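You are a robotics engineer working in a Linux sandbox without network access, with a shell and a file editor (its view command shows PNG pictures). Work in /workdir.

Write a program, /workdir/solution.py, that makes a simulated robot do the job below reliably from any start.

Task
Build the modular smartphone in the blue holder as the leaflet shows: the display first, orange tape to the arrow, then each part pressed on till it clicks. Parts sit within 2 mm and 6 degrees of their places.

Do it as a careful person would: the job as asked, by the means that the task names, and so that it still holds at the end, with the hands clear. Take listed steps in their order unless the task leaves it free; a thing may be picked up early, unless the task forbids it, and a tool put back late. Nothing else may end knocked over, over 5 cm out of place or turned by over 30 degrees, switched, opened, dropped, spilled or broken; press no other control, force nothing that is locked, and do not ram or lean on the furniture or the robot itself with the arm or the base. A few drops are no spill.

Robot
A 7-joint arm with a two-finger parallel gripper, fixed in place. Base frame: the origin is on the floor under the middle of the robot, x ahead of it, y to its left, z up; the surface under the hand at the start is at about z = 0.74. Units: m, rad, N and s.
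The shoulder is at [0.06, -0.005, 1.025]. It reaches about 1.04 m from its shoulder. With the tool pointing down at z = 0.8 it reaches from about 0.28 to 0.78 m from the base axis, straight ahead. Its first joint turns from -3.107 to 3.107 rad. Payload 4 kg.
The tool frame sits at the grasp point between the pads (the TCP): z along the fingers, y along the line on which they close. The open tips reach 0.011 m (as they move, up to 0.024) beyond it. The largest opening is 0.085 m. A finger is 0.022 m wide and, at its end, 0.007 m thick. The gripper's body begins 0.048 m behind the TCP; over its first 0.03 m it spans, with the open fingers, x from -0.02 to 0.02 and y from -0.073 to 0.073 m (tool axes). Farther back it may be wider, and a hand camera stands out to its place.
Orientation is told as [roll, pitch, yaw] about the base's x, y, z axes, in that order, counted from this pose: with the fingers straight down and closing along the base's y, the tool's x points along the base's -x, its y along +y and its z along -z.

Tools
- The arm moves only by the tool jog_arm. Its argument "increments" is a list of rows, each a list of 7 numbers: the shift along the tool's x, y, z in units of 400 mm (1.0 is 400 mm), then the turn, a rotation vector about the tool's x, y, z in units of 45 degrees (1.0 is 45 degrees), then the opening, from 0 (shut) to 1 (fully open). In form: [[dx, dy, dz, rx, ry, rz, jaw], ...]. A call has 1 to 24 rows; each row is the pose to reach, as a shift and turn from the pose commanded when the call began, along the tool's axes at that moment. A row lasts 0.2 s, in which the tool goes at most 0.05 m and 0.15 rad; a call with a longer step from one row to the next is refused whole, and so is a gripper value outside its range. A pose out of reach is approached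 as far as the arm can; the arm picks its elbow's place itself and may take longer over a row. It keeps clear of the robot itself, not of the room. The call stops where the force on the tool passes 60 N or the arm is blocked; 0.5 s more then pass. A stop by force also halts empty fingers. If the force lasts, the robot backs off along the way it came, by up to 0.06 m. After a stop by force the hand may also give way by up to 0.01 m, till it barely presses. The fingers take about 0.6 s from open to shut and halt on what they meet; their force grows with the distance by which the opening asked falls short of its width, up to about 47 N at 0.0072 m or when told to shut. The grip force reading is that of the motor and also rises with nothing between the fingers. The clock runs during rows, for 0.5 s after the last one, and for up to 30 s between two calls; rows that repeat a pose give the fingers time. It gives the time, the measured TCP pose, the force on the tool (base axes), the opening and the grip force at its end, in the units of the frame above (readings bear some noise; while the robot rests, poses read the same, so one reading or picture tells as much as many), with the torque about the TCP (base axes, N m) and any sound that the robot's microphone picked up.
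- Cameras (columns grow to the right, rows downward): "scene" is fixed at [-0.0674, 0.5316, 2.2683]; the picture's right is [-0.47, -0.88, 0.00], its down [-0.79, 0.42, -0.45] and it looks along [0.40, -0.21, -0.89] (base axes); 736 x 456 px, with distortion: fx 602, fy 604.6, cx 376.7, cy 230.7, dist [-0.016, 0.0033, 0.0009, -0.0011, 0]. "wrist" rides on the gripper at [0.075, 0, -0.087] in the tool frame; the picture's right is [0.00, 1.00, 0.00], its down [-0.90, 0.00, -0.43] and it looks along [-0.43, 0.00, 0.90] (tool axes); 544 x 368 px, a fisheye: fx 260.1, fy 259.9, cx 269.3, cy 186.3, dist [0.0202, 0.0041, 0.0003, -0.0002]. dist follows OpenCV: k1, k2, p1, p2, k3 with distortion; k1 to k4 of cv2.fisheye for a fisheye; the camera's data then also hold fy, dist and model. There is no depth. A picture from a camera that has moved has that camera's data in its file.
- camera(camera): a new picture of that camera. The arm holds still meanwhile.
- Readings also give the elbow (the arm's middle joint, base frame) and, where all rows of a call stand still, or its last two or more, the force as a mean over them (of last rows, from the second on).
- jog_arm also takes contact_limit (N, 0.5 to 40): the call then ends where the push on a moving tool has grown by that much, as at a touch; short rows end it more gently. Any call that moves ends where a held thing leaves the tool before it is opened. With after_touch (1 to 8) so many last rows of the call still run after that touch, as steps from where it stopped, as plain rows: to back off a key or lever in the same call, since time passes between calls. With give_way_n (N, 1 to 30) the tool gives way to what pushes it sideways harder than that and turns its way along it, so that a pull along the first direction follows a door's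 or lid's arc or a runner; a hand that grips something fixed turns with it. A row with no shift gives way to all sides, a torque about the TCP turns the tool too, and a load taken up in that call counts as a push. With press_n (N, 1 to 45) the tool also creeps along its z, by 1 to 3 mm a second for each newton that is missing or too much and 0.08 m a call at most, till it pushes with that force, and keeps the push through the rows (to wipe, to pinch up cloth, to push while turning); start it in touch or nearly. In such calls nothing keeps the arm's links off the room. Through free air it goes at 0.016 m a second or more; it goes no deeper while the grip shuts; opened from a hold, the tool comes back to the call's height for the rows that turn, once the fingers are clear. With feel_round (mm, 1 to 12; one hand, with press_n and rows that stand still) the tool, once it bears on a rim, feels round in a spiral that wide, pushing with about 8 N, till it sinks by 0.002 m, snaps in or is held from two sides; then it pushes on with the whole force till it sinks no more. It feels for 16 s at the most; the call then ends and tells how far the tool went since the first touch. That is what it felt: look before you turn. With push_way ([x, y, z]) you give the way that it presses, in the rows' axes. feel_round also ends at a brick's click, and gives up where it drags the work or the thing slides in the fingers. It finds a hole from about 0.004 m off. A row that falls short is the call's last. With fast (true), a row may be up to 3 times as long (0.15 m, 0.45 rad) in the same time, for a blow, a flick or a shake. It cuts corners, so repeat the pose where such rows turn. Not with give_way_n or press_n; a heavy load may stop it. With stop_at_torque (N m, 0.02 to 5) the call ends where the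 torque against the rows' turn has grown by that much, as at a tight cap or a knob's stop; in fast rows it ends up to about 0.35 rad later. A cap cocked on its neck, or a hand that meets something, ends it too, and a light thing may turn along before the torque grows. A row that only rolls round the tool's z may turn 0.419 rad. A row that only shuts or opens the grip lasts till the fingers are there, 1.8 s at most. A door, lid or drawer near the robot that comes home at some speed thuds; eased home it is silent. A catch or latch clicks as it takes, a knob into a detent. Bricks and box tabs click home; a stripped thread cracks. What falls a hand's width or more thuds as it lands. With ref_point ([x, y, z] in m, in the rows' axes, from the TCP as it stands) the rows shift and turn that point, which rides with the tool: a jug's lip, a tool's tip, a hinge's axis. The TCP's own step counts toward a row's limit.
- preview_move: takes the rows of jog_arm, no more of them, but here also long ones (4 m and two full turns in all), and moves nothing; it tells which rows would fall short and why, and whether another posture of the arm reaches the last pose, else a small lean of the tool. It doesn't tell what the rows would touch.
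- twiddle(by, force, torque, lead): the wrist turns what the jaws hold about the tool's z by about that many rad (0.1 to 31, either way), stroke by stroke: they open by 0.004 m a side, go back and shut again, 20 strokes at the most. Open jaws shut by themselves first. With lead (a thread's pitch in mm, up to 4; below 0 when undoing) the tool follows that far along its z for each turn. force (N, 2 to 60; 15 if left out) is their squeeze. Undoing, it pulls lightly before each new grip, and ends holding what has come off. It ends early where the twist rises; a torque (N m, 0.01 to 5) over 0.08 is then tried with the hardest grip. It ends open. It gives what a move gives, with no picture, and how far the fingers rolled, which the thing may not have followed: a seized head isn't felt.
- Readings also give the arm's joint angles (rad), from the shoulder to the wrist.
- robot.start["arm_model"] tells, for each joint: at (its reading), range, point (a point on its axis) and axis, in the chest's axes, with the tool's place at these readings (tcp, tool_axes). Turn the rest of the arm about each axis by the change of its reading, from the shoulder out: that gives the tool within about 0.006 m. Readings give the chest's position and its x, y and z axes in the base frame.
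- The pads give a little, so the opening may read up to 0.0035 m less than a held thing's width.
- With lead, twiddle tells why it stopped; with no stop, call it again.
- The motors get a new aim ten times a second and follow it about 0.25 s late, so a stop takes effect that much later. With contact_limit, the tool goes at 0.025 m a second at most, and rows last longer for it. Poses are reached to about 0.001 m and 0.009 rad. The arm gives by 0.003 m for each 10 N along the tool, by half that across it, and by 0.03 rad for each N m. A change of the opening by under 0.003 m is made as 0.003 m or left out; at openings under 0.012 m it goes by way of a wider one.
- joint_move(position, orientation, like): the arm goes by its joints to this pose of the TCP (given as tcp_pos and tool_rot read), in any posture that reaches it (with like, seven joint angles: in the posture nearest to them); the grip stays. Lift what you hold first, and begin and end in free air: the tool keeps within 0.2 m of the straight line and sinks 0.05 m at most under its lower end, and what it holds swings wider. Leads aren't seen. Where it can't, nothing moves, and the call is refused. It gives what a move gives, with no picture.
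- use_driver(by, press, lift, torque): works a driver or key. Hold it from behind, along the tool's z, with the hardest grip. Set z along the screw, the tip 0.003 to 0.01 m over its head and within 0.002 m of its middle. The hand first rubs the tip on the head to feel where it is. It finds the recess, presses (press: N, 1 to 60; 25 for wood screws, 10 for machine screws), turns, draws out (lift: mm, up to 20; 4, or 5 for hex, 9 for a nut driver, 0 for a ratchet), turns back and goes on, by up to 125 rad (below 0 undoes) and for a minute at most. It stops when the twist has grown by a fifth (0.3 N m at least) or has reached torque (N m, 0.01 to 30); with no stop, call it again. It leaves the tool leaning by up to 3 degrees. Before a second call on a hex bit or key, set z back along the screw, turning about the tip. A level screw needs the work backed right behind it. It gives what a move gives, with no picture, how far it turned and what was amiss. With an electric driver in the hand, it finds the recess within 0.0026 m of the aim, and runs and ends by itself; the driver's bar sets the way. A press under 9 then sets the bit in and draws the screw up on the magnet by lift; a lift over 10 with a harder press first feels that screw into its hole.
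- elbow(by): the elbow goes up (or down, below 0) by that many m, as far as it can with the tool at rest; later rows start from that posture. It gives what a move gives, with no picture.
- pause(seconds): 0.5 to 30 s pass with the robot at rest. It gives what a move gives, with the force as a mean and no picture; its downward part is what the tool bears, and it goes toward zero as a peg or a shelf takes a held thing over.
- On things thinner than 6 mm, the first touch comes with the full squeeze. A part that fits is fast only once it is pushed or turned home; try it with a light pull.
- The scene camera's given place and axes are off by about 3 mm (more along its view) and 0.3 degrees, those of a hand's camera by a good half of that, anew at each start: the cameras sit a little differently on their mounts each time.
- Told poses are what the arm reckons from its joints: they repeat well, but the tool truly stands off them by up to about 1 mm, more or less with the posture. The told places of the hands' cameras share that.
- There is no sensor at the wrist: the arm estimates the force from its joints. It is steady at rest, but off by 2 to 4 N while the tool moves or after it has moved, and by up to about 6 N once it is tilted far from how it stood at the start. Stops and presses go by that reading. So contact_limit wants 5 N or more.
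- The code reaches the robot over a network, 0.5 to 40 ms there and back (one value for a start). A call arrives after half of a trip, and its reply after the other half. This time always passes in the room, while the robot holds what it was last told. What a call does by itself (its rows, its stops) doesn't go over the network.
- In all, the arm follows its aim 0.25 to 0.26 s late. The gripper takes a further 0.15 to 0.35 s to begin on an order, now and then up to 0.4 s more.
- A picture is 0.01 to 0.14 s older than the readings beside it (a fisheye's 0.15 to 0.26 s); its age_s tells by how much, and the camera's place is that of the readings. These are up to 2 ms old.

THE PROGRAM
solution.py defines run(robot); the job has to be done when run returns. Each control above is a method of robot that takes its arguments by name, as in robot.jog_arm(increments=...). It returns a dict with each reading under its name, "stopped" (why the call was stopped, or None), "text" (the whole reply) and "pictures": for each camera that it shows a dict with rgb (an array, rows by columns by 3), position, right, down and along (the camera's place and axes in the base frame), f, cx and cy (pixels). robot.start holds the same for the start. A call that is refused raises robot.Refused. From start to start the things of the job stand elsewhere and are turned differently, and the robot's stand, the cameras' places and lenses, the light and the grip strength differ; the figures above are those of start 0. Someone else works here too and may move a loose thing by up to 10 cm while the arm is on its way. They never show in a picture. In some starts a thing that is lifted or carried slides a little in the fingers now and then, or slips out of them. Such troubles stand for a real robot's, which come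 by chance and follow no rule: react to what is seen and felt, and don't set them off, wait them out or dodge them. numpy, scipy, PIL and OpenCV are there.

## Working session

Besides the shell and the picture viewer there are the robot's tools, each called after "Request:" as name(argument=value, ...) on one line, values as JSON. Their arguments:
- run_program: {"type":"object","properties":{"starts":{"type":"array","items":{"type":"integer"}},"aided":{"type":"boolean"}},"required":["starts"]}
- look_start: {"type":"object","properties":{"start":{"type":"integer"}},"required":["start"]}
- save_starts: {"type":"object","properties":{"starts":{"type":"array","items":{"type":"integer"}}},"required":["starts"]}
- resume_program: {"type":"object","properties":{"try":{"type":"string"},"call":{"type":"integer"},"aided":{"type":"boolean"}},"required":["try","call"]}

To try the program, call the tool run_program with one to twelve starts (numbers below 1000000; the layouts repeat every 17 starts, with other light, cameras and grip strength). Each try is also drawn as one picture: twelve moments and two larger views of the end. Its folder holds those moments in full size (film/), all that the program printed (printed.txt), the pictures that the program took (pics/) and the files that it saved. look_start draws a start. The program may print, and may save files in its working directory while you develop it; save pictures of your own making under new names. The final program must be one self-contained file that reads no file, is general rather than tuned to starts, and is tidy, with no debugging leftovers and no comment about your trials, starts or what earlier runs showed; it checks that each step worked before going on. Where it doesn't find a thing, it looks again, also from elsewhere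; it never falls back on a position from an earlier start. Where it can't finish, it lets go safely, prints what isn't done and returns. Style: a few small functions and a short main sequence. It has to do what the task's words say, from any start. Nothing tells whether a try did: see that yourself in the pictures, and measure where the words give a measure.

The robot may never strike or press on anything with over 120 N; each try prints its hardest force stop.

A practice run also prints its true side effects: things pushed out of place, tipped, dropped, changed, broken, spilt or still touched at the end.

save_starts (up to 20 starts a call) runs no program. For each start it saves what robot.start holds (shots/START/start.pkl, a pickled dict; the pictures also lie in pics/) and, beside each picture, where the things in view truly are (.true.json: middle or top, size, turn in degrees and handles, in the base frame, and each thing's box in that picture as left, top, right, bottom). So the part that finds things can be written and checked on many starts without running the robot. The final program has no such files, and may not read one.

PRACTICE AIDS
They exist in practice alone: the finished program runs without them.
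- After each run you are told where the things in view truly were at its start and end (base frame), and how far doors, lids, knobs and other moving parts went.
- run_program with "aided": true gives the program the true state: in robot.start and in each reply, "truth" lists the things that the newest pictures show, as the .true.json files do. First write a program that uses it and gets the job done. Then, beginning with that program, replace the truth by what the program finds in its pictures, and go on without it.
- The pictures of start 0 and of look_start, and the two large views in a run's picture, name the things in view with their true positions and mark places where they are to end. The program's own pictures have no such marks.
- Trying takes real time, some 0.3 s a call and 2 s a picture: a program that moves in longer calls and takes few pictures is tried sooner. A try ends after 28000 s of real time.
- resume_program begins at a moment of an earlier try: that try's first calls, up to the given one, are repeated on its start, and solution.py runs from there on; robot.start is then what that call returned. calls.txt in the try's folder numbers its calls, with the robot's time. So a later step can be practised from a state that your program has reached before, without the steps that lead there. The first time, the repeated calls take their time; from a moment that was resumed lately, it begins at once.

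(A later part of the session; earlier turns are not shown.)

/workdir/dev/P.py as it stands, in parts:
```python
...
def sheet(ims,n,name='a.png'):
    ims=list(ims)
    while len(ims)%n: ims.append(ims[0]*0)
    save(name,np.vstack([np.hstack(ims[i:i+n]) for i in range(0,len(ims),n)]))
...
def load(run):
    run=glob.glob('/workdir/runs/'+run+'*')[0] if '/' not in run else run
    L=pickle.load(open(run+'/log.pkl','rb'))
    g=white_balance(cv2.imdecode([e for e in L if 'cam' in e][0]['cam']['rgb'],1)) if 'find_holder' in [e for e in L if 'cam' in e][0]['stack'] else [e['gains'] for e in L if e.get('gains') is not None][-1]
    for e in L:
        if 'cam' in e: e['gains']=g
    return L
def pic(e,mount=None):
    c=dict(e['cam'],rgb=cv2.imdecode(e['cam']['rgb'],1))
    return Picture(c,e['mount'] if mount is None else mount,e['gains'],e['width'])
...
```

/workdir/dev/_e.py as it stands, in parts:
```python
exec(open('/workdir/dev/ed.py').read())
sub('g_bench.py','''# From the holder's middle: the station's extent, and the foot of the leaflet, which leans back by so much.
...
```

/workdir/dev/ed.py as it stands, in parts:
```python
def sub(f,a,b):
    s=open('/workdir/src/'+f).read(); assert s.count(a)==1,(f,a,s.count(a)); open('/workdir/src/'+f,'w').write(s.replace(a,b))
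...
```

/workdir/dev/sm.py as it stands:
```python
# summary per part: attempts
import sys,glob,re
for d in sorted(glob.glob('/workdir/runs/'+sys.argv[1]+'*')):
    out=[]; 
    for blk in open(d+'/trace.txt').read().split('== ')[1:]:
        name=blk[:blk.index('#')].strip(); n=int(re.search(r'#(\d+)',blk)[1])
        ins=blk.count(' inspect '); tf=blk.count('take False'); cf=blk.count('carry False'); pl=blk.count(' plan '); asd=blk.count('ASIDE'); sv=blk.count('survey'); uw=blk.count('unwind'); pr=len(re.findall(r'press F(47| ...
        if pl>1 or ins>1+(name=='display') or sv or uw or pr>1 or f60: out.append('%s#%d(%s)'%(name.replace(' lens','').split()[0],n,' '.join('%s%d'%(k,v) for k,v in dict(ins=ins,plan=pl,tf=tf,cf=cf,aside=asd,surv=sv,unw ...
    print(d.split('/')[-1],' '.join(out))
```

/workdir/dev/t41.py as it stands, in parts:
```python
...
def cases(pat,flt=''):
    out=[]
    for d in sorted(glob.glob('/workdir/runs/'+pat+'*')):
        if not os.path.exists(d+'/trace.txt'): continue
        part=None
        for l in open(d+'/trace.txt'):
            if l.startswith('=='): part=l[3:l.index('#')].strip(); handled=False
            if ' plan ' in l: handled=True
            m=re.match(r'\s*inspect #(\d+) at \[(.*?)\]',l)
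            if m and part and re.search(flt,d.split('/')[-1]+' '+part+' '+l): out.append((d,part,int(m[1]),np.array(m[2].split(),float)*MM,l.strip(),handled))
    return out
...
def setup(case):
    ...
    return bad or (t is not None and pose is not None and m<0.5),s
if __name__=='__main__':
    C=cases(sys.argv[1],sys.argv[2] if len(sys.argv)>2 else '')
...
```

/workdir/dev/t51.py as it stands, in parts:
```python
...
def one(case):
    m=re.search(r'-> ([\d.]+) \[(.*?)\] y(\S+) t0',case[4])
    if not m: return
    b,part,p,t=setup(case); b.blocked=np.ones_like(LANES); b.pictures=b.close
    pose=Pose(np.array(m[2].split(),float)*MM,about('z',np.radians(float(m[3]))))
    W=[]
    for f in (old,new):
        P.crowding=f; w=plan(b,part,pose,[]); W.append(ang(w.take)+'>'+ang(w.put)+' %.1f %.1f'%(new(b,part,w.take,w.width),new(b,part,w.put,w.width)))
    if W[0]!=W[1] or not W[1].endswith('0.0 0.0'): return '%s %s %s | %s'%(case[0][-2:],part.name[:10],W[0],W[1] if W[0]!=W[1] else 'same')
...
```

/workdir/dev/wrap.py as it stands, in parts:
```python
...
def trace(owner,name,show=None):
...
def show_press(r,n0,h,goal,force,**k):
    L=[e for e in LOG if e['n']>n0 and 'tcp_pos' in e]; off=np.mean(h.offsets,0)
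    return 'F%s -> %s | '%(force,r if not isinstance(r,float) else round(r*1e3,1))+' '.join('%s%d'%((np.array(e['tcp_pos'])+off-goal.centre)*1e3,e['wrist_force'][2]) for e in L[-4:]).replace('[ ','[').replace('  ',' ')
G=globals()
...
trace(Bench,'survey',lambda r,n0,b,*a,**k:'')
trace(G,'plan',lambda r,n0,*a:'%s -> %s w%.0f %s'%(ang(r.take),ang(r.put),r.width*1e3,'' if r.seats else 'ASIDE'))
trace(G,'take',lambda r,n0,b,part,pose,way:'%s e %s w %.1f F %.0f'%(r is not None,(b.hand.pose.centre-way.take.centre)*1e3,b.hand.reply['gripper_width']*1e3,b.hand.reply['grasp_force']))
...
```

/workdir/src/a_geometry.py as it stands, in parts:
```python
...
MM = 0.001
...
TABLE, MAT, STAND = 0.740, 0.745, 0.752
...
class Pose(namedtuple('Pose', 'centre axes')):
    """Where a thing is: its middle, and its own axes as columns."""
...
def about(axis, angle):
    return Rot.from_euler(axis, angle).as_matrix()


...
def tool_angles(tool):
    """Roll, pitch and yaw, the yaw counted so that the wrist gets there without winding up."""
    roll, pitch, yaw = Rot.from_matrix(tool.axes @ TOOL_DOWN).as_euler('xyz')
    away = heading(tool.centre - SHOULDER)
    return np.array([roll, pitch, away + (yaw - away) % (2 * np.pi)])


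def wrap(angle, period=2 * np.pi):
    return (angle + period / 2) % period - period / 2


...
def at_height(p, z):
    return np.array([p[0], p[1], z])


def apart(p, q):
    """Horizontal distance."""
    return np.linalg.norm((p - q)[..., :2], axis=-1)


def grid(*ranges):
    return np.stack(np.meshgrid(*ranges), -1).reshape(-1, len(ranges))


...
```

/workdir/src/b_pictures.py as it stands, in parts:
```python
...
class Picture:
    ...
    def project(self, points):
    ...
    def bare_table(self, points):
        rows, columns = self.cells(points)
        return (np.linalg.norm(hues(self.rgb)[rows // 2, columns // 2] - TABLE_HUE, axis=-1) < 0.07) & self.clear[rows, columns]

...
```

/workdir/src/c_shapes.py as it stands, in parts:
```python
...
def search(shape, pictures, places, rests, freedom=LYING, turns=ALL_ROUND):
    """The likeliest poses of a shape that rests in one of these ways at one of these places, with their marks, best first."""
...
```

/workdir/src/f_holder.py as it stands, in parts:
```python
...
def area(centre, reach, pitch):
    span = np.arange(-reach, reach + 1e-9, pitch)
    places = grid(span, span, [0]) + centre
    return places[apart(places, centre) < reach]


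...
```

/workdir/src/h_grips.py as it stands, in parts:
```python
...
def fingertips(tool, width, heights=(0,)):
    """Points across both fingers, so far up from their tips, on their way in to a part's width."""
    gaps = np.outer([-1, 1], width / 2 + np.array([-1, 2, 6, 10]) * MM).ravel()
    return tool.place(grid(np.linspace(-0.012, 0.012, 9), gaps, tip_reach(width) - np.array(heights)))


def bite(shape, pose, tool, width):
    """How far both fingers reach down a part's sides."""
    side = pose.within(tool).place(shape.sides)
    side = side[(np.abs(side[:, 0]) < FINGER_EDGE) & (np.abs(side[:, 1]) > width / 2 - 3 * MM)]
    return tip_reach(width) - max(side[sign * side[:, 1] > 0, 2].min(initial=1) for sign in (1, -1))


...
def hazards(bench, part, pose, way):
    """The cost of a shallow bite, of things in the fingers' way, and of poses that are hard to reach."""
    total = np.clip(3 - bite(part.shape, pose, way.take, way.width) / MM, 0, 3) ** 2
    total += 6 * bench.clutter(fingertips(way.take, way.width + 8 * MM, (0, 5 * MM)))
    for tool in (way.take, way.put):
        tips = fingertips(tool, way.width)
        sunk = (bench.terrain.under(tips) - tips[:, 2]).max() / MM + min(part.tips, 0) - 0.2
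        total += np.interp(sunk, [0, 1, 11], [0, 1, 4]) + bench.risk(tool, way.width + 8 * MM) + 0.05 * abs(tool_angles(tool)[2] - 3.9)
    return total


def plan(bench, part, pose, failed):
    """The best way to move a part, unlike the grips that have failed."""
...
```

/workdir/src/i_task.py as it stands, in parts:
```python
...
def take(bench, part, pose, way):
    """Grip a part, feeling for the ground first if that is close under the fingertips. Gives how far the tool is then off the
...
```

```bash
cd /workdir/dev && export OMP_NUM_THREADS=1 && cat > t66.py <<'E'
from t41 import *
def ang(t): return '%s@%s'%((t.centre*1e3).round(0).astype(int).tolist(),np.degrees(tool_angles(t))[1:].round(0).astype(int).tolist())
def one(case):
    m=re.search(r'-> ([\d.]+) \[(.*?)\] y(\S+) t0',case[4])
    if not m: return
    lines=[l.strip() for l in open(case[0]+'/trace.txt')]; nx=lines[lines.index(case[4])+1:][:2]; nx=[l for l in nx if l.startswith('plan')]
    if not nx: return
    b,part,p,t=setup(case); b.pictures=b.close
    pose=Pose(np.array(m[2].split(),float)*MM,about('z',np.radians(float(m[3])))); t0=time.time()
    w=plan(b,part,pose,[]); s='%s -> %s'%(ang(w.take),ang(w.put))
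    a=np.array(re.findall(r'-?\d+',s),float); o=np.array(re.findall(r'-?\d+',nx[0])[:10],float)
    if np.abs(a-o).max()>2 and not case[5]: return '%s %s old %s new %s %s %.1f'%(case[0][-2:],part.name[:8],o[[3,4,9]].astype(int),a[[3,4,9]].astype(int),(a-o)[:3],hazards(b,part,pose,w))
    return ''
if __name__=='__main__':
    R=Pool(2).map(one,cases(sys.argv[1]),chunksize=8)
    for r in R:
        if r: print(r)
    print(sum(r is not None for r in R))
E
time python3 t66.py 050
```

```text
58 vibratio old [  0 144 180] new [  0 234 180] [0. 0. 0.] 0.1
58 module b old [  0 180 180] new [  5 180 180] [-2.  0.  1.] 1.5
58 radio sh old [ 10 180 180] new [  0 180 180] [ 4.  0. -1.] 0.1
58 first le old [  0 279 180] new [  0 234 180] [0. 0. 0.] 0.0
58 second l old [  0 279 180] new [  0 234 180] [-1.  2.  0.] 0.1
59 vibratio old [  0 189 180] new [  0 234 180] [0. 0. 0.] 0.0
59 module b old [ 50 190 180] new [  5 190 180] [10.  2.  1.] 1.5
59 second l old [  0 279 180] new [  0 234 180] [0. 0. 0.] 0.1
60 vibratio old [  0 189 180] new [  0 234 180] [ 0.  0. -1.] 0.0
60 module b old [  0 187 180] new [  5 187 180] [-3.  0.  1.] 1.5
60 radio sh old [ 10 186 180] new [  0 186 180] [ 4.  0. -2.] 0.1
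61 vibratio old [  0 189 180] new [  0 234 180] [0. 0. 0.] 0.1
61 module b old [ 55 181 180] new [  5 181 180] [12.  0.  3.] 1.5
61 back she old [ 55 270 270] new [ 50 270 270] [0. 2. 1.] 0.6
61 second l old [  0 189 180] new [  0 234 180] [2. 0. 0.] 0.2
64 vibratio old [  0 189 180] new [  0 234 180] [0. 0. 0.] 0.1
64 module b old [  0 183 180] new [  5 183 180] [-2.  0.  1.] 1.5
64 radio sh old [ 10 183 180] new [  0 183 180] [ 4.  0. -2.] 0.1
64 back she old [  0 270 270] new [  5 270 270] [ 0. -2.  1.] 0.2
64 first le old [  0 189 180] new [  0 234 180] [4. 1. 0.] 0.1
65 vibratio old [  0 189 180] new [  0 234 180] [0. 0. 0.] 0.0
65 module b old [  0 162 180] new [  5 162 180] [-2.  0.  1.] 1.5
65 first le old [ 10 189 180] new [  0 189 180] [-3. -1. -2.] 0.1
65 second l old [  0 279 180] new [  0 234 180] [-2.  1.  0.] 0.0
69 module b old [ 30 188 180] new [  5 188 180] [ 3.  1. -1.] 1.5
69 radio sh old [ 10 188 180] new [  0 188 180] [ 5.  0. -2.] 0.1
69 second l old [  0 324 180] new [  0 279 180] [ 1. -2.  0.] 0.2
156
real	1m11.648s
user	2m18.822s
sys	0m0.560s
```

```bash
cd /workdir && export OMP_NUM_THREADS=1 && python3 - <<'E'
exec(open('/workdir/dev/ed.py').read())
sub('h_grips.py',"""    for tool in (way.take, way.put):
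        tips = fingertips(tool, way.width)
""","""    for tool, slack in ((way.take, 0), (way.put, 2 * MM)):
        tips = fingertips(tool, way.width + slack)
""")
s=open('/workdir/dev/wrap.py').read()
s=s.replace("'%s -> %s w%.0f %s'%(ang(r.take),ang(r.put),r.width*1e3,'' if r.seats else 'ASIDE')","'%s -> %s w%.0f %s'%(ang(r.take),ang(r.put),r.width*1e3,'' if r.seats else 'ASIDE roll %.0f bite %.1f'%(np.degrees(np.arcsin(r.take.axes[2,1])),bite(a[1].shape,a[2],r.take,r.width)*1e3))")
open('/workdir/dev/wrap.py','w').write(s)
E
cd dev; python3 t66.py 050_start5 | grep -v 'vibr\|l old\|le old'; cd ..; ./mk.sh dev/drop.py
```

```text
58 radio sh old [ 10 180 180] new [  0 180 180] [ 4.  0. -1.] 0.1
59 module b old [ 50 190 180] new [  0 190 180] [12.  2.  0.] 0.1
41
1478 solution.py
```

Request:
run_program(starts=[71,72,73,74,75,76,77,78], aided=true)

```text
start 71: the program ran to its end; ended at 1161 s after 913 calls; force stops 0; side effects: none; picture: runs/052_start71/film.png
truly, at the start (base frame, m): display module middle [0.475, 0.335, 0.753], turned -87.0 degrees; core frame middle [0.569, 0.34, 0.754], turned -87.0 degrees; speaker module middle [0.48, -0.057, 0.755], turned -89.0 degrees; charging port module middle [0.48, -0.109, 0.755], turned -89.0 degrees; vibration motor middle [0.481, -0.161, 0.755], turned -89.0 degrees; module bracket middle [0.657, -0.21, 0.754], turned -89.0 degrees; logic board middle [0.481, 0.221, 0.753], turned -87.0 degrees; processor shield middle [0.482, -0.213, 0.754], turned -89.0 degrees; radio shield middle [0.535, -0.056, 0.754], turned -89.0 degrees; sim holder middle [0.535, -0.108, 0.754], turned -89.0 degrees; wide camera middle [0.536, -0.16, 0.754], turned -89.0 degrees; zoom camera middle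 [0.537, -0.212, 0.754], turned -89.0 degrees; earpiece module middle [0.59, -0.055, 0.754], turned -89.0 degrees; slim battery middle [0.576, 0.226, 0.755], turned -87.0 degrees; charging coil middle [0.671, 0.232, 0.754], turned -87.0 degrees; teal back shell middle [0.664, 0.346, 0.755], turned -87.0 degrees
truly, at the end (base frame, m): display module middle [0.585, 0.095, 0.757], turned -90.0 degrees; core frame middle [0.585, 0.095, 0.761], turned -90.0 degrees; speaker module middle [0.48, -0.057, 0.755], turned -89.0 degrees; charging port module middle [0.48, -0.109, 0.755], turned -89.0 degrees; vibration motor middle [0.481, -0.161, 0.755], turned -89.0 degrees; logic board middle [0.585, 0.052, 0.763], turned -89.0 degrees; processor shield middle [0.482, -0.213, 0.754], turned -89.0 degrees; radio shield middle [0.535, -0.056, 0.754], turned -89.0 degrees; sim holder middle [0.535, -0.108, 0.754], turned -89.0 degrees; wide camera middle [0.536, -0.16, 0.754], turned -89.0 degrees; zoom camera middle [0.537, -0.212, 0.754], turned -89.0 degrees; earpiece module middle [0.59, -0.055, 0.754], turned -89.0 degrees; teal back shell middle [0.585, 0.095, 0.766], turned -90.0 degrees; camera bezel middle [0.594, 0.04, 0.773], turned -89.0 degrees; lens ring middle [0.448, 0.06, 0.742], turned 125.0 degrees; lens ring middle [0.515, -0.082, 0.747], turned 110.0 degrees
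calls 913 snaps 8 pops 1 last camera bezel real 1184 cpu 136

start 72: the program ran to its end; ended at 1287 s after 990 calls; force stops 0; side effects: none; picture: runs/052_start72/film.png
truly, at the start (base frame, m): display module middle [0.508, 0.395, 0.753], turned -92.0 degrees; core frame middle [0.603, 0.392, 0.754], turned -92.0 degrees; speaker module middle [0.542, -0.007, 0.755], turned -88.0 degrees; charging port module middle [0.543, -0.059, 0.755], turned -88.0 degrees; vibration motor middle [0.544, -0.111, 0.755], turned -88.0 degrees; module bracket middle [0.721, -0.158, 0.754], turned -88.0 degrees; logic board middle [0.505, 0.281, 0.753], turned -92.0 degrees; processor shield middle [0.546, -0.163, 0.754], turned -88.0 degrees; zoom camera middle [0.601, -0.161, 0.754], turned -88.0 degrees; earpiece module middle [0.652, -0.004, 0.754], turned -88.0 degrees; slim battery middle [0.6, 0.278, 0.755], turned -92.0 degrees; charging coil middle [0.695, 0.275, 0.754], turned -92.0 degrees; teal back shell middle [0.698, 0.389, 0.755], turned -92.0 degrees; camera bezel middle [0.719, -0.08, 0.754], turned -88.0 degrees; lens ring middle [0.476, -0.191, 0.742], turned -1.0 degrees; lens ring middle [0.522, -0.18, 0.747], turned -153.0 degrees
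truly, at the end (base frame, m): speaker module middle [0.542, -0.007, 0.755], turned -88.0 degrees; charging port module middle [0.543, -0.059, 0.755], turned -88.0 degrees; logic board middle [0.635, 0.102, 0.763], turned -90.0 degrees; radio shield middle [0.597, -0.005, 0.754], turned -88.0 degrees; teal back shell middle [0.635, 0.145, 0.766], turned -90.0 degrees; camera bezel middle [0.644, 0.09, 0.773], turned 91.0 degrees; module parts board middle [0.639, -0.082, 0.748], turned -88.0 degrees; phone leaflet middle [0.886, 0.185, 0.873], turned -92.0 degrees; housing parts board middle [0.602, 0.352, 0.749], turned -92.0 degrees; spares board middle [0.61, -0.325, 0.749], turned -90.0 degrees
calls 990 snaps 7 pops 0 last camera bezel real 1258 cpu 148

start 73: the program ran to its end; ended at 1103 s after 830 calls; force stops 0; side effects: none; picture: runs/052_start73/film.png
truly, at the start (base frame, m): display module middle [0.512, 0.296, 0.753], turned -92.0 degrees; core frame middle [0.607, 0.293, 0.754], turned -92.0 degrees; speaker module middle [0.47, -0.115, 0.755], turned -82.0 degrees; charging port module middle [0.478, -0.166, 0.755], turned -82.0 degrees; vibration motor middle [0.485, -0.218, 0.755], turned -82.0 degrees; module bracket middle [0.666, -0.245, 0.754], turned -82.0 degrees; logic board middle [0.509, 0.182, 0.753], turned -92.0 degrees; processor shield middle [0.492, -0.269, 0.754], turned -82.0 degrees; radio shield middle [0.525, -0.107, 0.754], turned -82.0 degrees; sim holder middle [0.532, -0.159, 0.754], turned -82.0 degrees; wide camera middle [0.54, -0.21, 0.754], turned -82.0 degrees; zoom camera middle [0.547, -0.262, 0.754], turned -82.0 degrees; earpiece module middle [0.579, -0.099, 0.754], turned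 -82.0 degrees; slim battery middle [0.604, 0.18, 0.755], turned -92.0 degrees; charging coil middle [0.699, 0.177, 0.754], turned -92.0 degrees; teal back shell middle [0.702, 0.291, 0.755], turned -92.0 degrees
truly, at the end (base frame, m): display module middle [0.635, 0.045, 0.757], turned -90.0 degrees; speaker module middle [0.47, -0.115, 0.755], turned -82.0 degrees; charging port module middle [0.478, -0.166, 0.755], turned -82.0 degrees; logic board middle [0.635, 0.002, 0.763], turned -90.0 degrees; processor shield middle [0.492, -0.269, 0.754], turned -82.0 degrees; radio shield middle [0.525, -0.107, 0.754], turned -82.0 degrees; earpiece module middle [0.579, -0.099, 0.754], turned -82.0 degrees; teal back shell middle [0.635, 0.045, 0.766], turned -90.0 degrees; camera bezel middle [0.644, -0.01, 0.773], turned -90.0 degrees; lens ring middle [0.469, -0.01, 0.742], turned -174.0 degrees; lens ring middle [0.751, 0.054, 0.742], turned 144.0 degrees; module parts board middle [0.576, -0.179, 0.748], turned -82.0 degrees; phone leaflet middle [0.891, 0.056, 0.873], turned -91.0 degrees; housing parts board middle [0.608, 0.254, 0.749], turned -92.0 degrees; spares board middle [0.61, -0.425, 0.749], turned -90.0 degrees
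calls 830 snaps 7 pops 0 last camera bezel real 1172 cpu 159

start 74: the program ran to its end; ended at 1496 s after 1057 calls; force stops 0; side effects: none; picture: runs/052_start74/film.png
truly, at the start (base frame, m): display module middle [0.534, 0.496, 0.753], turned -91.0 degrees; core frame middle [0.629, 0.494, 0.754], turned -91.0 degrees; speaker module middle [0.542, 0.113, 0.755], turned -89.0 degrees; charging port module middle [0.543, 0.061, 0.755], turned -89.0 degrees; vibration motor middle [0.543, 0.009, 0.755], turned -89.0 degrees; module bracket middle [0.719, -0.041, 0.754], turned -89.0 degrees; logic board middle [0.532, 0.382, 0.753], turned -91.0 degrees; processor shield middle [0.544, -0.043, 0.754], turned -89.0 degrees; sim holder middle [0.598, 0.061, 0.754], turned -89.0 degrees; wide camera middle [0.598, 0.009, 0.754], turned -89.0 degrees; zoom camera middle [0.599, -0.043, 0.754], turned -89.0 degrees; slim battery middle [0.627, 0.38, 0.755], turned -91.0 degrees; charging coil middle [0.722, 0.378, 0.754], turned -91.0 degrees; teal back shell middle [0.724, 0.492, 0.755], turned -91.0 degrees; camera bezel middle [0.718, 0.037, 0.754], turned -89.0 degrees; lens ring middle [0.513, 0.167, 0.742], turned -95.0 degrees
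truly, at the end (base frame, m): speaker module middle [0.542, 0.114, 0.755], turned -89.0 degrees; charging port module middle [0.543, 0.062, 0.755], turned -89.0 degrees; logic board middle [0.685, 0.202, 0.763], turned -90.0 degrees; radio shield middle [0.597, 0.114, 0.754], turned -89.0 degrees; sim holder middle [0.598, 0.062, 0.754], turned -89.0 degrees; earpiece module middle [0.652, 0.115, 0.754], turned -89.0 degrees; teal back shell middle [0.685, 0.245, 0.766], turned -90.0 degrees; camera bezel middle [0.694, 0.19, 0.773], turned -90.0 degrees; lens ring middle [0.513, 0.167, 0.742], turned -95.0 degrees; lens ring middle [0.519, 0.229, 0.742], turned 40.0 degrees; phone leaflet middle [0.908, 0.236, 0.873], turned -95.0 degrees; module parts board middle [0.638, 0.037, 0.748], turned -89.0 degrees; housing parts board middle [0.628, 0.454, 0.749], turned -92.0 degrees; spares board middle [0.66, -0.225, 0.749], turned -90.0 degrees
calls 1057 snaps 7 pops 0 last camera bezel real 1598 cpu 337

start 75: the program ran to its end; ended at 1086 s after 809 calls; force stops 0; side effects: none; picture: runs/052_start75/film.png
truly, at the start (base frame, m): display module middle [0.478, 0.381, 0.753], turned -88.0 degrees; core frame middle [0.573, 0.385, 0.754], turned -88.0 degrees; speaker module middle [0.487, -0.005, 0.755], turned -90.0 degrees; charging port module middle [0.487, -0.057, 0.755], turned -90.0 degrees; vibration motor middle [0.487, -0.109, 0.755], turned -90.0 degrees; module bracket middle [0.662, -0.161, 0.754], turned -90.0 degrees; logic board middle [0.483, 0.267, 0.753], turned -88.0 degrees; processor shield middle [0.487, -0.161, 0.754], turned -90.0 degrees; radio shield middle [0.542, -0.005, 0.754], turned -90.0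 degrees; sim holder middle [0.542, -0.057, 0.754], turned -90.0 degrees; wide camera middle [0.542, -0.109, 0.754], turned -90.0 degrees; zoom camera middle [0.542, -0.161, 0.754], turned -90.0 degrees; earpiece module middle [0.597, -0.005, 0.754], turned -90.0 degrees; slim battery middle [0.578, 0.271, 0.755], turned -88.0 degrees; charging coil middle [0.673, 0.275, 0.754], turned -88.0 degrees; teal back shell middle [0.668, 0.389, 0.755], turned -88.0 degrees
truly, at the end (base frame, m): display module middle [0.585, 0.145, 0.757], turned -90.0 degrees; core frame middle [0.585, 0.145, 0.761], turned -90.0 degrees; speaker module middle [0.487, -0.006, 0.755], turned -90.0 degrees; charging port module middle [0.487, -0.058, 0.755], turned -90.0 degrees; module bracket middle [0.585, 0.199, 0.766], turned -90.0 degrees; logic board middle [0.475, 0.144, 0.745], turned 65.0 degrees; processor shield middle [0.487, -0.162, 0.754], turned -90.0 degrees; sim holder middle [0.542, -0.058, 0.754], turned -90.0 degrees; wide camera middle [0.542, -0.11, 0.754], turned -90.0 degrees; zoom camera middle [0.542, -0.162, 0.754], turned -90.0 degrees; earpiece module middle [0.597, -0.006, 0.754], turned -90.0 degrees; slim battery middle [0.578, 0.271, 0.755], turned -88.0 degrees; charging coil middle [0.673, 0.275, 0.754], turned -88.0 degrees; teal back shell middle [0.668, 0.389, 0.755], turned -88.0 degrees; camera bezel middle [0.662, -0.084, 0.754], turned -90.0 degrees; housing parts board middle [0.575, 0.345, 0.749], turned -88.0 degrees
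EXC ^^^^
  File "solution.py", line 1387, in call
    if ST['n']>2600 or ST['n']-ST.get('n0',0)>(1300 if 'ring' in str(ST['part']) else CAP): raise RuntimeError('cap')
                                                                                            ^^^^^^^^^^^^^^^^^^^^^^^^^
RuntimeError: cap

calls 809 snaps 2 pops 0 last logic board real 1140 cpu 136

start 76: the program ran to its end; ended at 1188 s after 915 calls; force stops 0; side effects: none; picture: runs/052_start76/film.png
truly, at the start (base frame, m): display module middle [0.485, 0.348, 0.753], turned -92.0 degrees; core frame middle [0.58, 0.345, 0.754], turned -92.0 degrees; speaker module middle [0.453, -0.067, 0.755], turned -80.0 degrees; charging port module middle [0.462, -0.118, 0.755], turned -80.0 degrees; vibration motor middle [0.471, -0.17, 0.755], turned -80.0 degrees; module bracket middle [0.652, -0.19, 0.754], turned -80.0 degrees; logic board middle [0.482, 0.234, 0.753], turned -92.0 degrees; processor shield middle [0.48, -0.221, 0.754], turned -80.0 degrees; radio shield middle [0.507, -0.058, 0.754], turned -80.0 degrees; sim holder middle [0.516, -0.109, 0.754], turned -80.0 degrees; wide camera middle [0.525, -0.16, 0.754], turned -80.0 degrees; zoom camera middle [0.534, -0.211, 0.754], turned -80.0 degrees; earpiece module middle [0.561, -0.048, 0.754], turned -80.0 degrees; slim battery middle [0.577, 0.231, 0.755], turned -92.0 degrees; charging coil middle [0.672, 0.229, 0.754], turned -92.0 degrees; teal back shell middle [0.675, 0.343, 0.755], turned -92.0 degrees
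truly, at the end (base frame, m): display module middle [0.585, 0.095, 0.757], turned -90.0 degrees; core frame middle [0.585, 0.095, 0.761], turned -90.0 degrees; speaker module middle [0.453, -0.067, 0.755], turned -80.0 degrees; charging port module middle [0.462, -0.119, 0.755], turned -80.0 degrees; vibration motor middle [0.471, -0.17, 0.755], turned -80.0 degrees; logic board middle [0.585, 0.052, 0.763], turned -90.0 degrees; processor shield middle [0.48, -0.221, 0.754], turned -80.0 degrees; radio shield middle [0.507, -0.058, 0.754], turned -80.0 degrees; sim holder middle [0.516, -0.109, 0.754], turned -80.0 degrees; wide camera middle [0.525, -0.16, 0.754], turned -80.0 degrees; zoom camera middle [0.534, -0.211, 0.754], turned -80.0 degrees; earpiece module middle [0.561, -0.048, 0.754], turned -80.0 degrees; teal back shell middle [0.585, 0.095, 0.766], turned -90.0 degrees; camera bezel middle [0.594, 0.04, 0.773], turned -91.0 degrees; lens ring middle [0.515, -0.129, 0.747], turned -44.0 degrees; lens ring middle [0.607, -0.087, 0.747], turned 43.0 degrees
calls 915 snaps 7 pops 0 last camera bezel real 1196 cpu 127

start 77: the program ran to its end; ended at 1177 s after 865 calls; force stops 0; side effects: none; picture: runs/052_start77/film.png
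truly, at the start (base frame, m): display module middle [0.535, 0.336, 0.753], turned -91.0 degrees; core frame middle [0.63, 0.335, 0.754], turned -91.0 degrees; speaker module middle [0.54, -0.041, 0.755], turned -83.0 degrees; charging port module middle [0.546, -0.093, 0.755], turned -83.0 degrees; vibration motor middle [0.552, -0.145, 0.755], turned -83.0 degrees; module bracket middle [0.732, -0.175, 0.754], turned -83.0 degrees; logic board middle [0.533, 0.222, 0.753], turned -91.0 degrees; processor shield middle [0.559, -0.196, 0.754], turned -83.0 degrees; radio shield middle [0.594, -0.035, 0.754], turned -83.0 degrees; sim holder middle [0.601, -0.086, 0.754], turned -83.0 degrees; wide camera middle [0.607, -0.138, 0.754], turned -83.0 degrees; zoom camera middle [0.613, -0.189, 0.754], turned -83.0 degrees; earpiece module middle [0.649, -0.028, 0.754], turned -83.0 degrees; slim battery middle [0.628, 0.221, 0.755], turned -91.0 degrees; charging coil middle [0.723, 0.219, 0.754], turned -91.0 degrees; teal back shell middle [0.725, 0.333, 0.755], turned -91.0 degrees
truly, at the end (base frame, m): display module middle [0.685, 0.095, 0.757], turned -90.0 degrees; core frame middle [0.685, 0.095, 0.761], turned -90.0 degrees; speaker module middle [0.54, -0.041, 0.755], turned -83.0 degrees; charging port module middle [0.546, -0.092, 0.755], turned -83.0 degrees; vibration motor middle [0.552, -0.144, 0.755], turned -83.0 degrees; logic board middle [0.685, 0.053, 0.763], turned -89.0 degrees; processor shield middle [0.559, -0.196, 0.754], turned -83.0 degrees; radio shield middle [0.594, -0.034, 0.754], turned -83.0 degrees; sim holder middle [0.601, -0.086, 0.754], turned -83.0 degrees; wide camera middle [0.607, -0.137, 0.754], turned -83.0 degrees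; zoom camera middle [0.613, -0.189, 0.754], turned -83.0 degrees; earpiece module middle [0.649, -0.027, 0.754], turned -83.0 degrees; teal back shell middle [0.685, 0.095, 0.766], turned -90.0 degrees; camera bezel middle [0.694, 0.04, 0.773], turned -89.0 degrees; lens ring middle [0.623, -0.066, 0.747], turned 14.0 degrees; lens ring middle [0.517, -0.228, 0.742], turned 75.0 degrees
calls 865 snaps 7 pops 0 last camera bezel real 1226 cpu 155

start 78: the program ran to its end; ended at 1324 s after 994 calls; force stops 0; side effects: none; picture: runs/052_start78/film.png
truly, at the start (base frame, m): display module middle [0.565, 0.397, 0.753], turned -90.0 degrees; core frame middle [0.66, 0.397, 0.754], turned -90.0 degrees; speaker module middle [0.539, 0.031, 0.755], turned -90.0 degrees; charging port module middle [0.54, -0.021, 0.755], turned -90.0 degrees; vibration motor middle [0.54, -0.073, 0.755], turned -90.0 degrees; module bracket middle [0.716, -0.123, 0.754], turned -90.0 degrees; logic board middle [0.565, 0.283, 0.753], turned -90.0 degrees; processor shield middle [0.541, -0.125, 0.754], turned -90.0 degrees; sim holder middle [0.595, -0.02, 0.754], turned -90.0 degrees; wide camera middle [0.595, -0.072, 0.754], turned -90.0 degrees; zoom camera middle [0.596, -0.124, 0.754], turned -90.0 degrees; earpiece module middle [0.649, 0.032, 0.754], turned -90.0 degrees; slim battery middle [0.66, 0.283, 0.755], turned -90.0 degrees; charging coil middle [0.755, 0.283, 0.754], turned -90.0 degrees; teal back shell middle [0.755, 0.397, 0.755], turned -90.0 degrees; camera bezel middle [0.715, -0.045, 0.754], turned -90.0 degrees
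truly, at the end (base frame, m): display module middle [0.685, 0.145, 0.757], turned -90.0 degrees; speaker module middle [0.542, 0.028, 0.755], turned -91.0 degrees; charging port module middle [0.541, -0.024, 0.755], turned -91.0 degrees; vibration motor middle [0.541, -0.076, 0.755], turned -91.0 degrees; logic board middle [0.685, 0.102, 0.763], turned -90.0 degrees; processor shield middle [0.54, -0.128, 0.754], turned -91.0 degrees; radio shield middle [0.597, 0.028, 0.754], turned -91.0 degrees; sim holder middle [0.596, -0.024, 0.754], turned -91.0 degrees; wide camera middle [0.596, -0.076, 0.754], turned -91.0 degrees; zoom camera middle [0.595, -0.128, 0.754], turned -91.0 degrees; earpiece module middle [0.652, 0.027, 0.754], turned -91.0 degrees; teal back shell middle [0.685, 0.145, 0.766], turned -90.0 degrees; camera bezel middle [0.694, 0.09, 0.773], turned -90.0 degrees; lens ring middle [0.768, 0.1, 0.742], turned -49.0 degrees; lens ring middle [0.747, -0.154, 0.747], turned 68.0 degrees; module parts board middle [0.636, -0.051, 0.748], turned -91.0 degrees
calls 994 snaps 7 pops 0 last camera bezel real 1402 cpu 229
```

```bash
cd /workdir && python3 dev/sm.py 052; awk '/== logic/,0' runs/052_start75/trace.txt | cut -c1-190 | head -50
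```

```text
052_start71 display#80(ins3 plan2 cf1) core#148(ins2 plan2 cf1 hard1) module#243(ins2 plan2 cf1 hard1) logic#315(ins4 plan4 tf1 cf1 aside1 hard1) battery#465(ins4 plan3 cf1 aside1 unw1 hard1) charging#591(ins4 plan3 cf1 aside1 hard1) back#718(ins3 plan3 cf1 aside1 hard1) camera#818(ins2 plan2 cf1 hard1)
052_start72 display#83(ins5 plan4 tf1 cf1 aside2) core#242(ins2 plan2 cf1 hard1) module#325(ins3 plan3 cf1 aside1 hard1) logic#434(ins2 plan2 cf1 hard1) battery#510(ins3 plan3 cf1 aside1 hard1) charging#615(ins3 plan3 cf1 aside1 hard1) back#723(ins3 plan3 cf1 aside1 hard1) camera#836(ins4 plan4 tf1 cf1 aside1 hard1)
052_start73 display#78(ins3 plan2 cf1) core#141(ins2 plan2 cf1 hard1) module#234(ins2 plan1 cf1) logic#285(ins2 plan2 cf1 hard1) battery#366(ins4 plan3 cf1 aside1 hard2) charging#511(ins4 plan3 cf1 aside1 unw1 hard1) back#638(ins3 plan3 cf1 aside1 hard1) camera#743(ins2 plan2 cf1 hard1)
052_start74 display#77(ins4 plan3 cf1 aside1) core#208(ins3 plan3 cf1 aside1 hard1) module#358(ins10 plan4 tf2 cf1 surv1 unw2 hard1) logic#558(ins3 plan3 cf1 aside1 hard1) battery#692(ins3 plan3 cf1 aside1 hard1) charging#792(ins3 plan2 cf1 hard2) back#902(ins2 plan2 cf1 hard1) camera#980(ins2 plan2 cf1 hard1)
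052_start75 display#82(ins3 plan2 cf1) core#154(ins3 plan2 cf1 hard1) module#252(ins7 plan7 tf4 cf1 aside1 unw1 hard1) logic#478(ins9 plan9 tf1 cf1 aside7 unw2)
052_start76 display#84(ins3 plan2 cf1) core#149(ins2 plan2 cf1 hard1) module#226(ins2 plan2 cf1 hard1) logic#304(ins3 plan3 cf1 aside1 hard1) battery#413(ins3 plan3 cf1 aside1 hard1) charging#521(ins3 plan3 cf1 aside1 unw1 hard1) back#647(ins3 plan3 cf1 aside1 hard1) camera#763(ins4 plan3 cf1 aside1 unw1 hard1)
052_start77 display#79(ins5 plan3 cf1 aside1) core#215(ins3 plan3 cf1 aside1 hard1) module#347(ins3 plan3 tf1 cf1 hard1) logic#439(ins2 plan2 cf1 hard1) battery#518(ins3 plan3 cf1 aside1 hard1) charging#620(ins3 plan3 cf1 aside1 hard1) back#735(ins2 plan2 cf1 hard1) camera#795(ins3 plan1 cf1 hard1)
052_start78 display#78(ins4 plan3 cf1) core#198(ins2 plan2 cf1 hard1) module#294(ins6 plan5 tf3 cf1 unw1 hard1) logic#431(ins4 plan3 cf1 aside1 hard1) battery#597(ins2 plan2 cf1 hard1) charging#658(ins3 plan3 cf1 aside1 hard1) back#788(ins3 plan3 cf1 aside1 hard1) camera#902(ins2 plan2 cf1 hard1)
== logic board #478 t=652
    unwind #478
    rival_mark 0.00
   inspect #478 at [484. 266. 753.] -> 0.73 [483.7 266.  753.9] y-87.7 t0 err [ 0.7 -1.   0.9] y0.3 (tilt 0)
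   plan [484, 266, 771]@[0, 272] -> [586, 102, 780]@[0, 270] w52 
   take True e [ 0.3 -0.1  0.2] w 52.0 F 27
   DROP at 10/10
   carry False w 64.0 F 0
    rival_mark 0.00
   inspect #509 at [572. 124. 774.] -> 0.65 [584.5 106.1 764. ] y-89.4 t0 err [ 0.5 -0.9 -0. ] y0.6 (tilt 2)
   plan [584, 106, 786]@[20, 271] -> [586, 102, 784]@[20, 270] w52 
     #528 install/take t=723 stopped in row 3: the held thing left the tool; the commanded pose is now the measured one  [582.6 106.4 787.4] [-0.8, 0.5, 1.4]
   take False e [-1.1  0.   1.5] w 46.4 F 0
    rival_mark 0.00
   inspect #530 at [584. 106. 764.] -> 0.60 [586.2 106.9 763.7] y-90.1 t0 err [ 1.2 -0.1  0.7] y-0.1 (tilt 2)
   plan [578, 107, 786]@[17, 180] -> [472, 137, 765]@[17, 245] w41 ASIDE roll 0 bite 2.4
    press F5 -> -0.7 | [-0.3 -0.1 0.3]4 [-0.3 -0.3 -0.3]4 [-0.3 -0.9 -0.7]8 [-0.1 -0.8 -0.5]6
   take True e [ 0.7 -0.3  0.9] w 40.4 F 23
   carry True w 40.4 F 23
   press F4 -> -1.6 | [0.1 0. 2. ]2 [0.1 0.2 0.8]0 [0.1 0.2 -1.6]1 [0.2 0.2 -1.4]1
    rival_mark 0.00
   inspect #571 at [476. 144. 742.] -> 0.62 [475.1 143.5 745.3] y-24.6 t6 err [ 1.1 -0.5  0.3] y-0.6 (tilt 6)
   plan [473, 144, 764]@[29, 155] -> [475, 143, 763]@[26, 245] w52 ASIDE roll 0 bite 2.4
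    press F5 -> -0.7 | [0.  0.1 -0.6]0 [0.1 0.1 -0.6]4 [0.1 0.2 -0.7]6 [0.1 0.2 -0.6]1
   take True e [ 0.1  0.1 -0.3] w 52.0 F 25
   carry True w 52.0 F 26
   press F4 -> -0.3 | [0.1 0.2 3. ]0 [0.3 0.2 0.9]2 [-0.5 -0.7 -0.3]3 [-0.4 -0.6 -0.2]3
    rival_mark 0.00
   inspect #614 at [476. 144. 745.] -> 0.58 [475.6 144.1 744.9] y64.2 t8 err [ 0.6  0.1 -0.1] y0.2 (tilt 8)
   plan [473, 140, 766]@[29, 245] -> [472, 137, 763]@[37, 245] w52 ASIDE roll 2 bite 3.9
    press F5 -> -1.5 | [0.4 -0.1 -1.4]2 [0.5 -0.1 -1.5]4 [0.5 -0.2 -1.5]6 [0.3 -0.2 -1.4]2
   take True e [-0.3 -0.7 -1.2] w 52.0 F 29
   carry True w 52.0 F 29
   press F4 -> -0.0 | [0.3 -0.2 1.4]0 [0.1 -0.1 0.3]0 [0. -0.1 -0. ]1 [-0.1 -0.2 -0. ]0
    unwind #660
    rival_mark 0.00
   inspect #660 at [476. 144. 743.] -> 0.56 [475.9 143.8 745.2] y64.8 t8 err [ 0.9 -0.2  0.2] y-0.2 (tilt 8)
   plan [475, 143, 766]@[17, 245] -> [474, 140, 763]@[26, 245] w52 ASIDE roll 1 bite 3.4
    press F5 -> -2.0 | [0.4 0.2 -1.1]2 [-0.6 -0.3 -1.8]2 [-0.4 -0.3 -2. ]6 [-0.7 -0.4 -1.8]1
   take True e [-0.4  0.  -1.4] w 52.0 F 27
   carry True w 52.0 F 27
   press F4 -> -0.4 | [-0. -0. 1.]0 [-0.3 0.2 0. ]0 [0.1 0.1 -0.4]2 [-0. -0. -0.4]1
    rival_mark 0.00
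   inspect #701 at [476. 144. 743.] -> 0.58 [475.6 144.3 745. ] y64.4 t10 err [ 0.6 -0.7 -0. ] y0.4 (tilt 10)
   plan [476, 145, 765]@[17, 244] -> [475, 142, 763]@[27, 245] w52 ASIDE roll -1 bite 3.7
    press F5 -> -1.7 | [0.2 0. -1.8]4 [0.6 -0.5 -1.7]7 [0.6 -0.5 -1.7]9 [0.1 -0.3 -1.3]1
   take True e [ 0.1  0.2 -1.6] w 52.0 F 27
   carry True w 52.0 F 28
   press F4 -> -0.2 | [0.1 -0.2 1.3]1 [0.1 -0.1 0.3]0 [0.2 -0.3 -0.2]3 [0.2 -0.4 -0.2]1
    rival_mark 0.00
```

```bash
cd /workdir/dev && export OMP_NUM_THREADS=1 && cat > t67.py <<'E'
from t41 import *
d='/workdir/runs/052_start75'; L=load(d); C=[e for e in L if 'cam' in e]
S=[pic(e) for e in C if 'survey' in e['stack']][:10]
case=[c for c in cases('052_start75','logic')][3]; b,part,p,t=setup(case)
places = at_height(b.pad.centre, TABLE) - grid(0.11+np.array([0, 0.03]), [0, 0.04, -0.04], [0])
q=min(S,key=lambda q:apart(q.eye,places[0])); print(places*1e3,[round(q.bare_table(area(p,0.05,2*MM)).mean(),3) for p in places])
im=q.rgb.copy()
for p in places:
    A=area(p,0.05,2*MM); 
    for u in q.project(A[~q.bare_table(A)]): cv2.circle(im,tuple(np.int32(u)),1,(255,0,255),-1)
sheet([im,q.rgb,b.close[0].rgb],3)
E
python3 t67.py
```

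```text
[[475.7 144.5 740. ]
 [445.7 144.5 740. ]
 [475.7 104.5 740. ]
 [445.7 104.5 740. ]
 [475.7 184.5 740. ]
 [445.7 184.5 740. ]] [np.float64(0.984), np.float64(0.984), np.float64(0.984), np.float64(0.983), np.float64(0.967), np.float64(0.972)]
```

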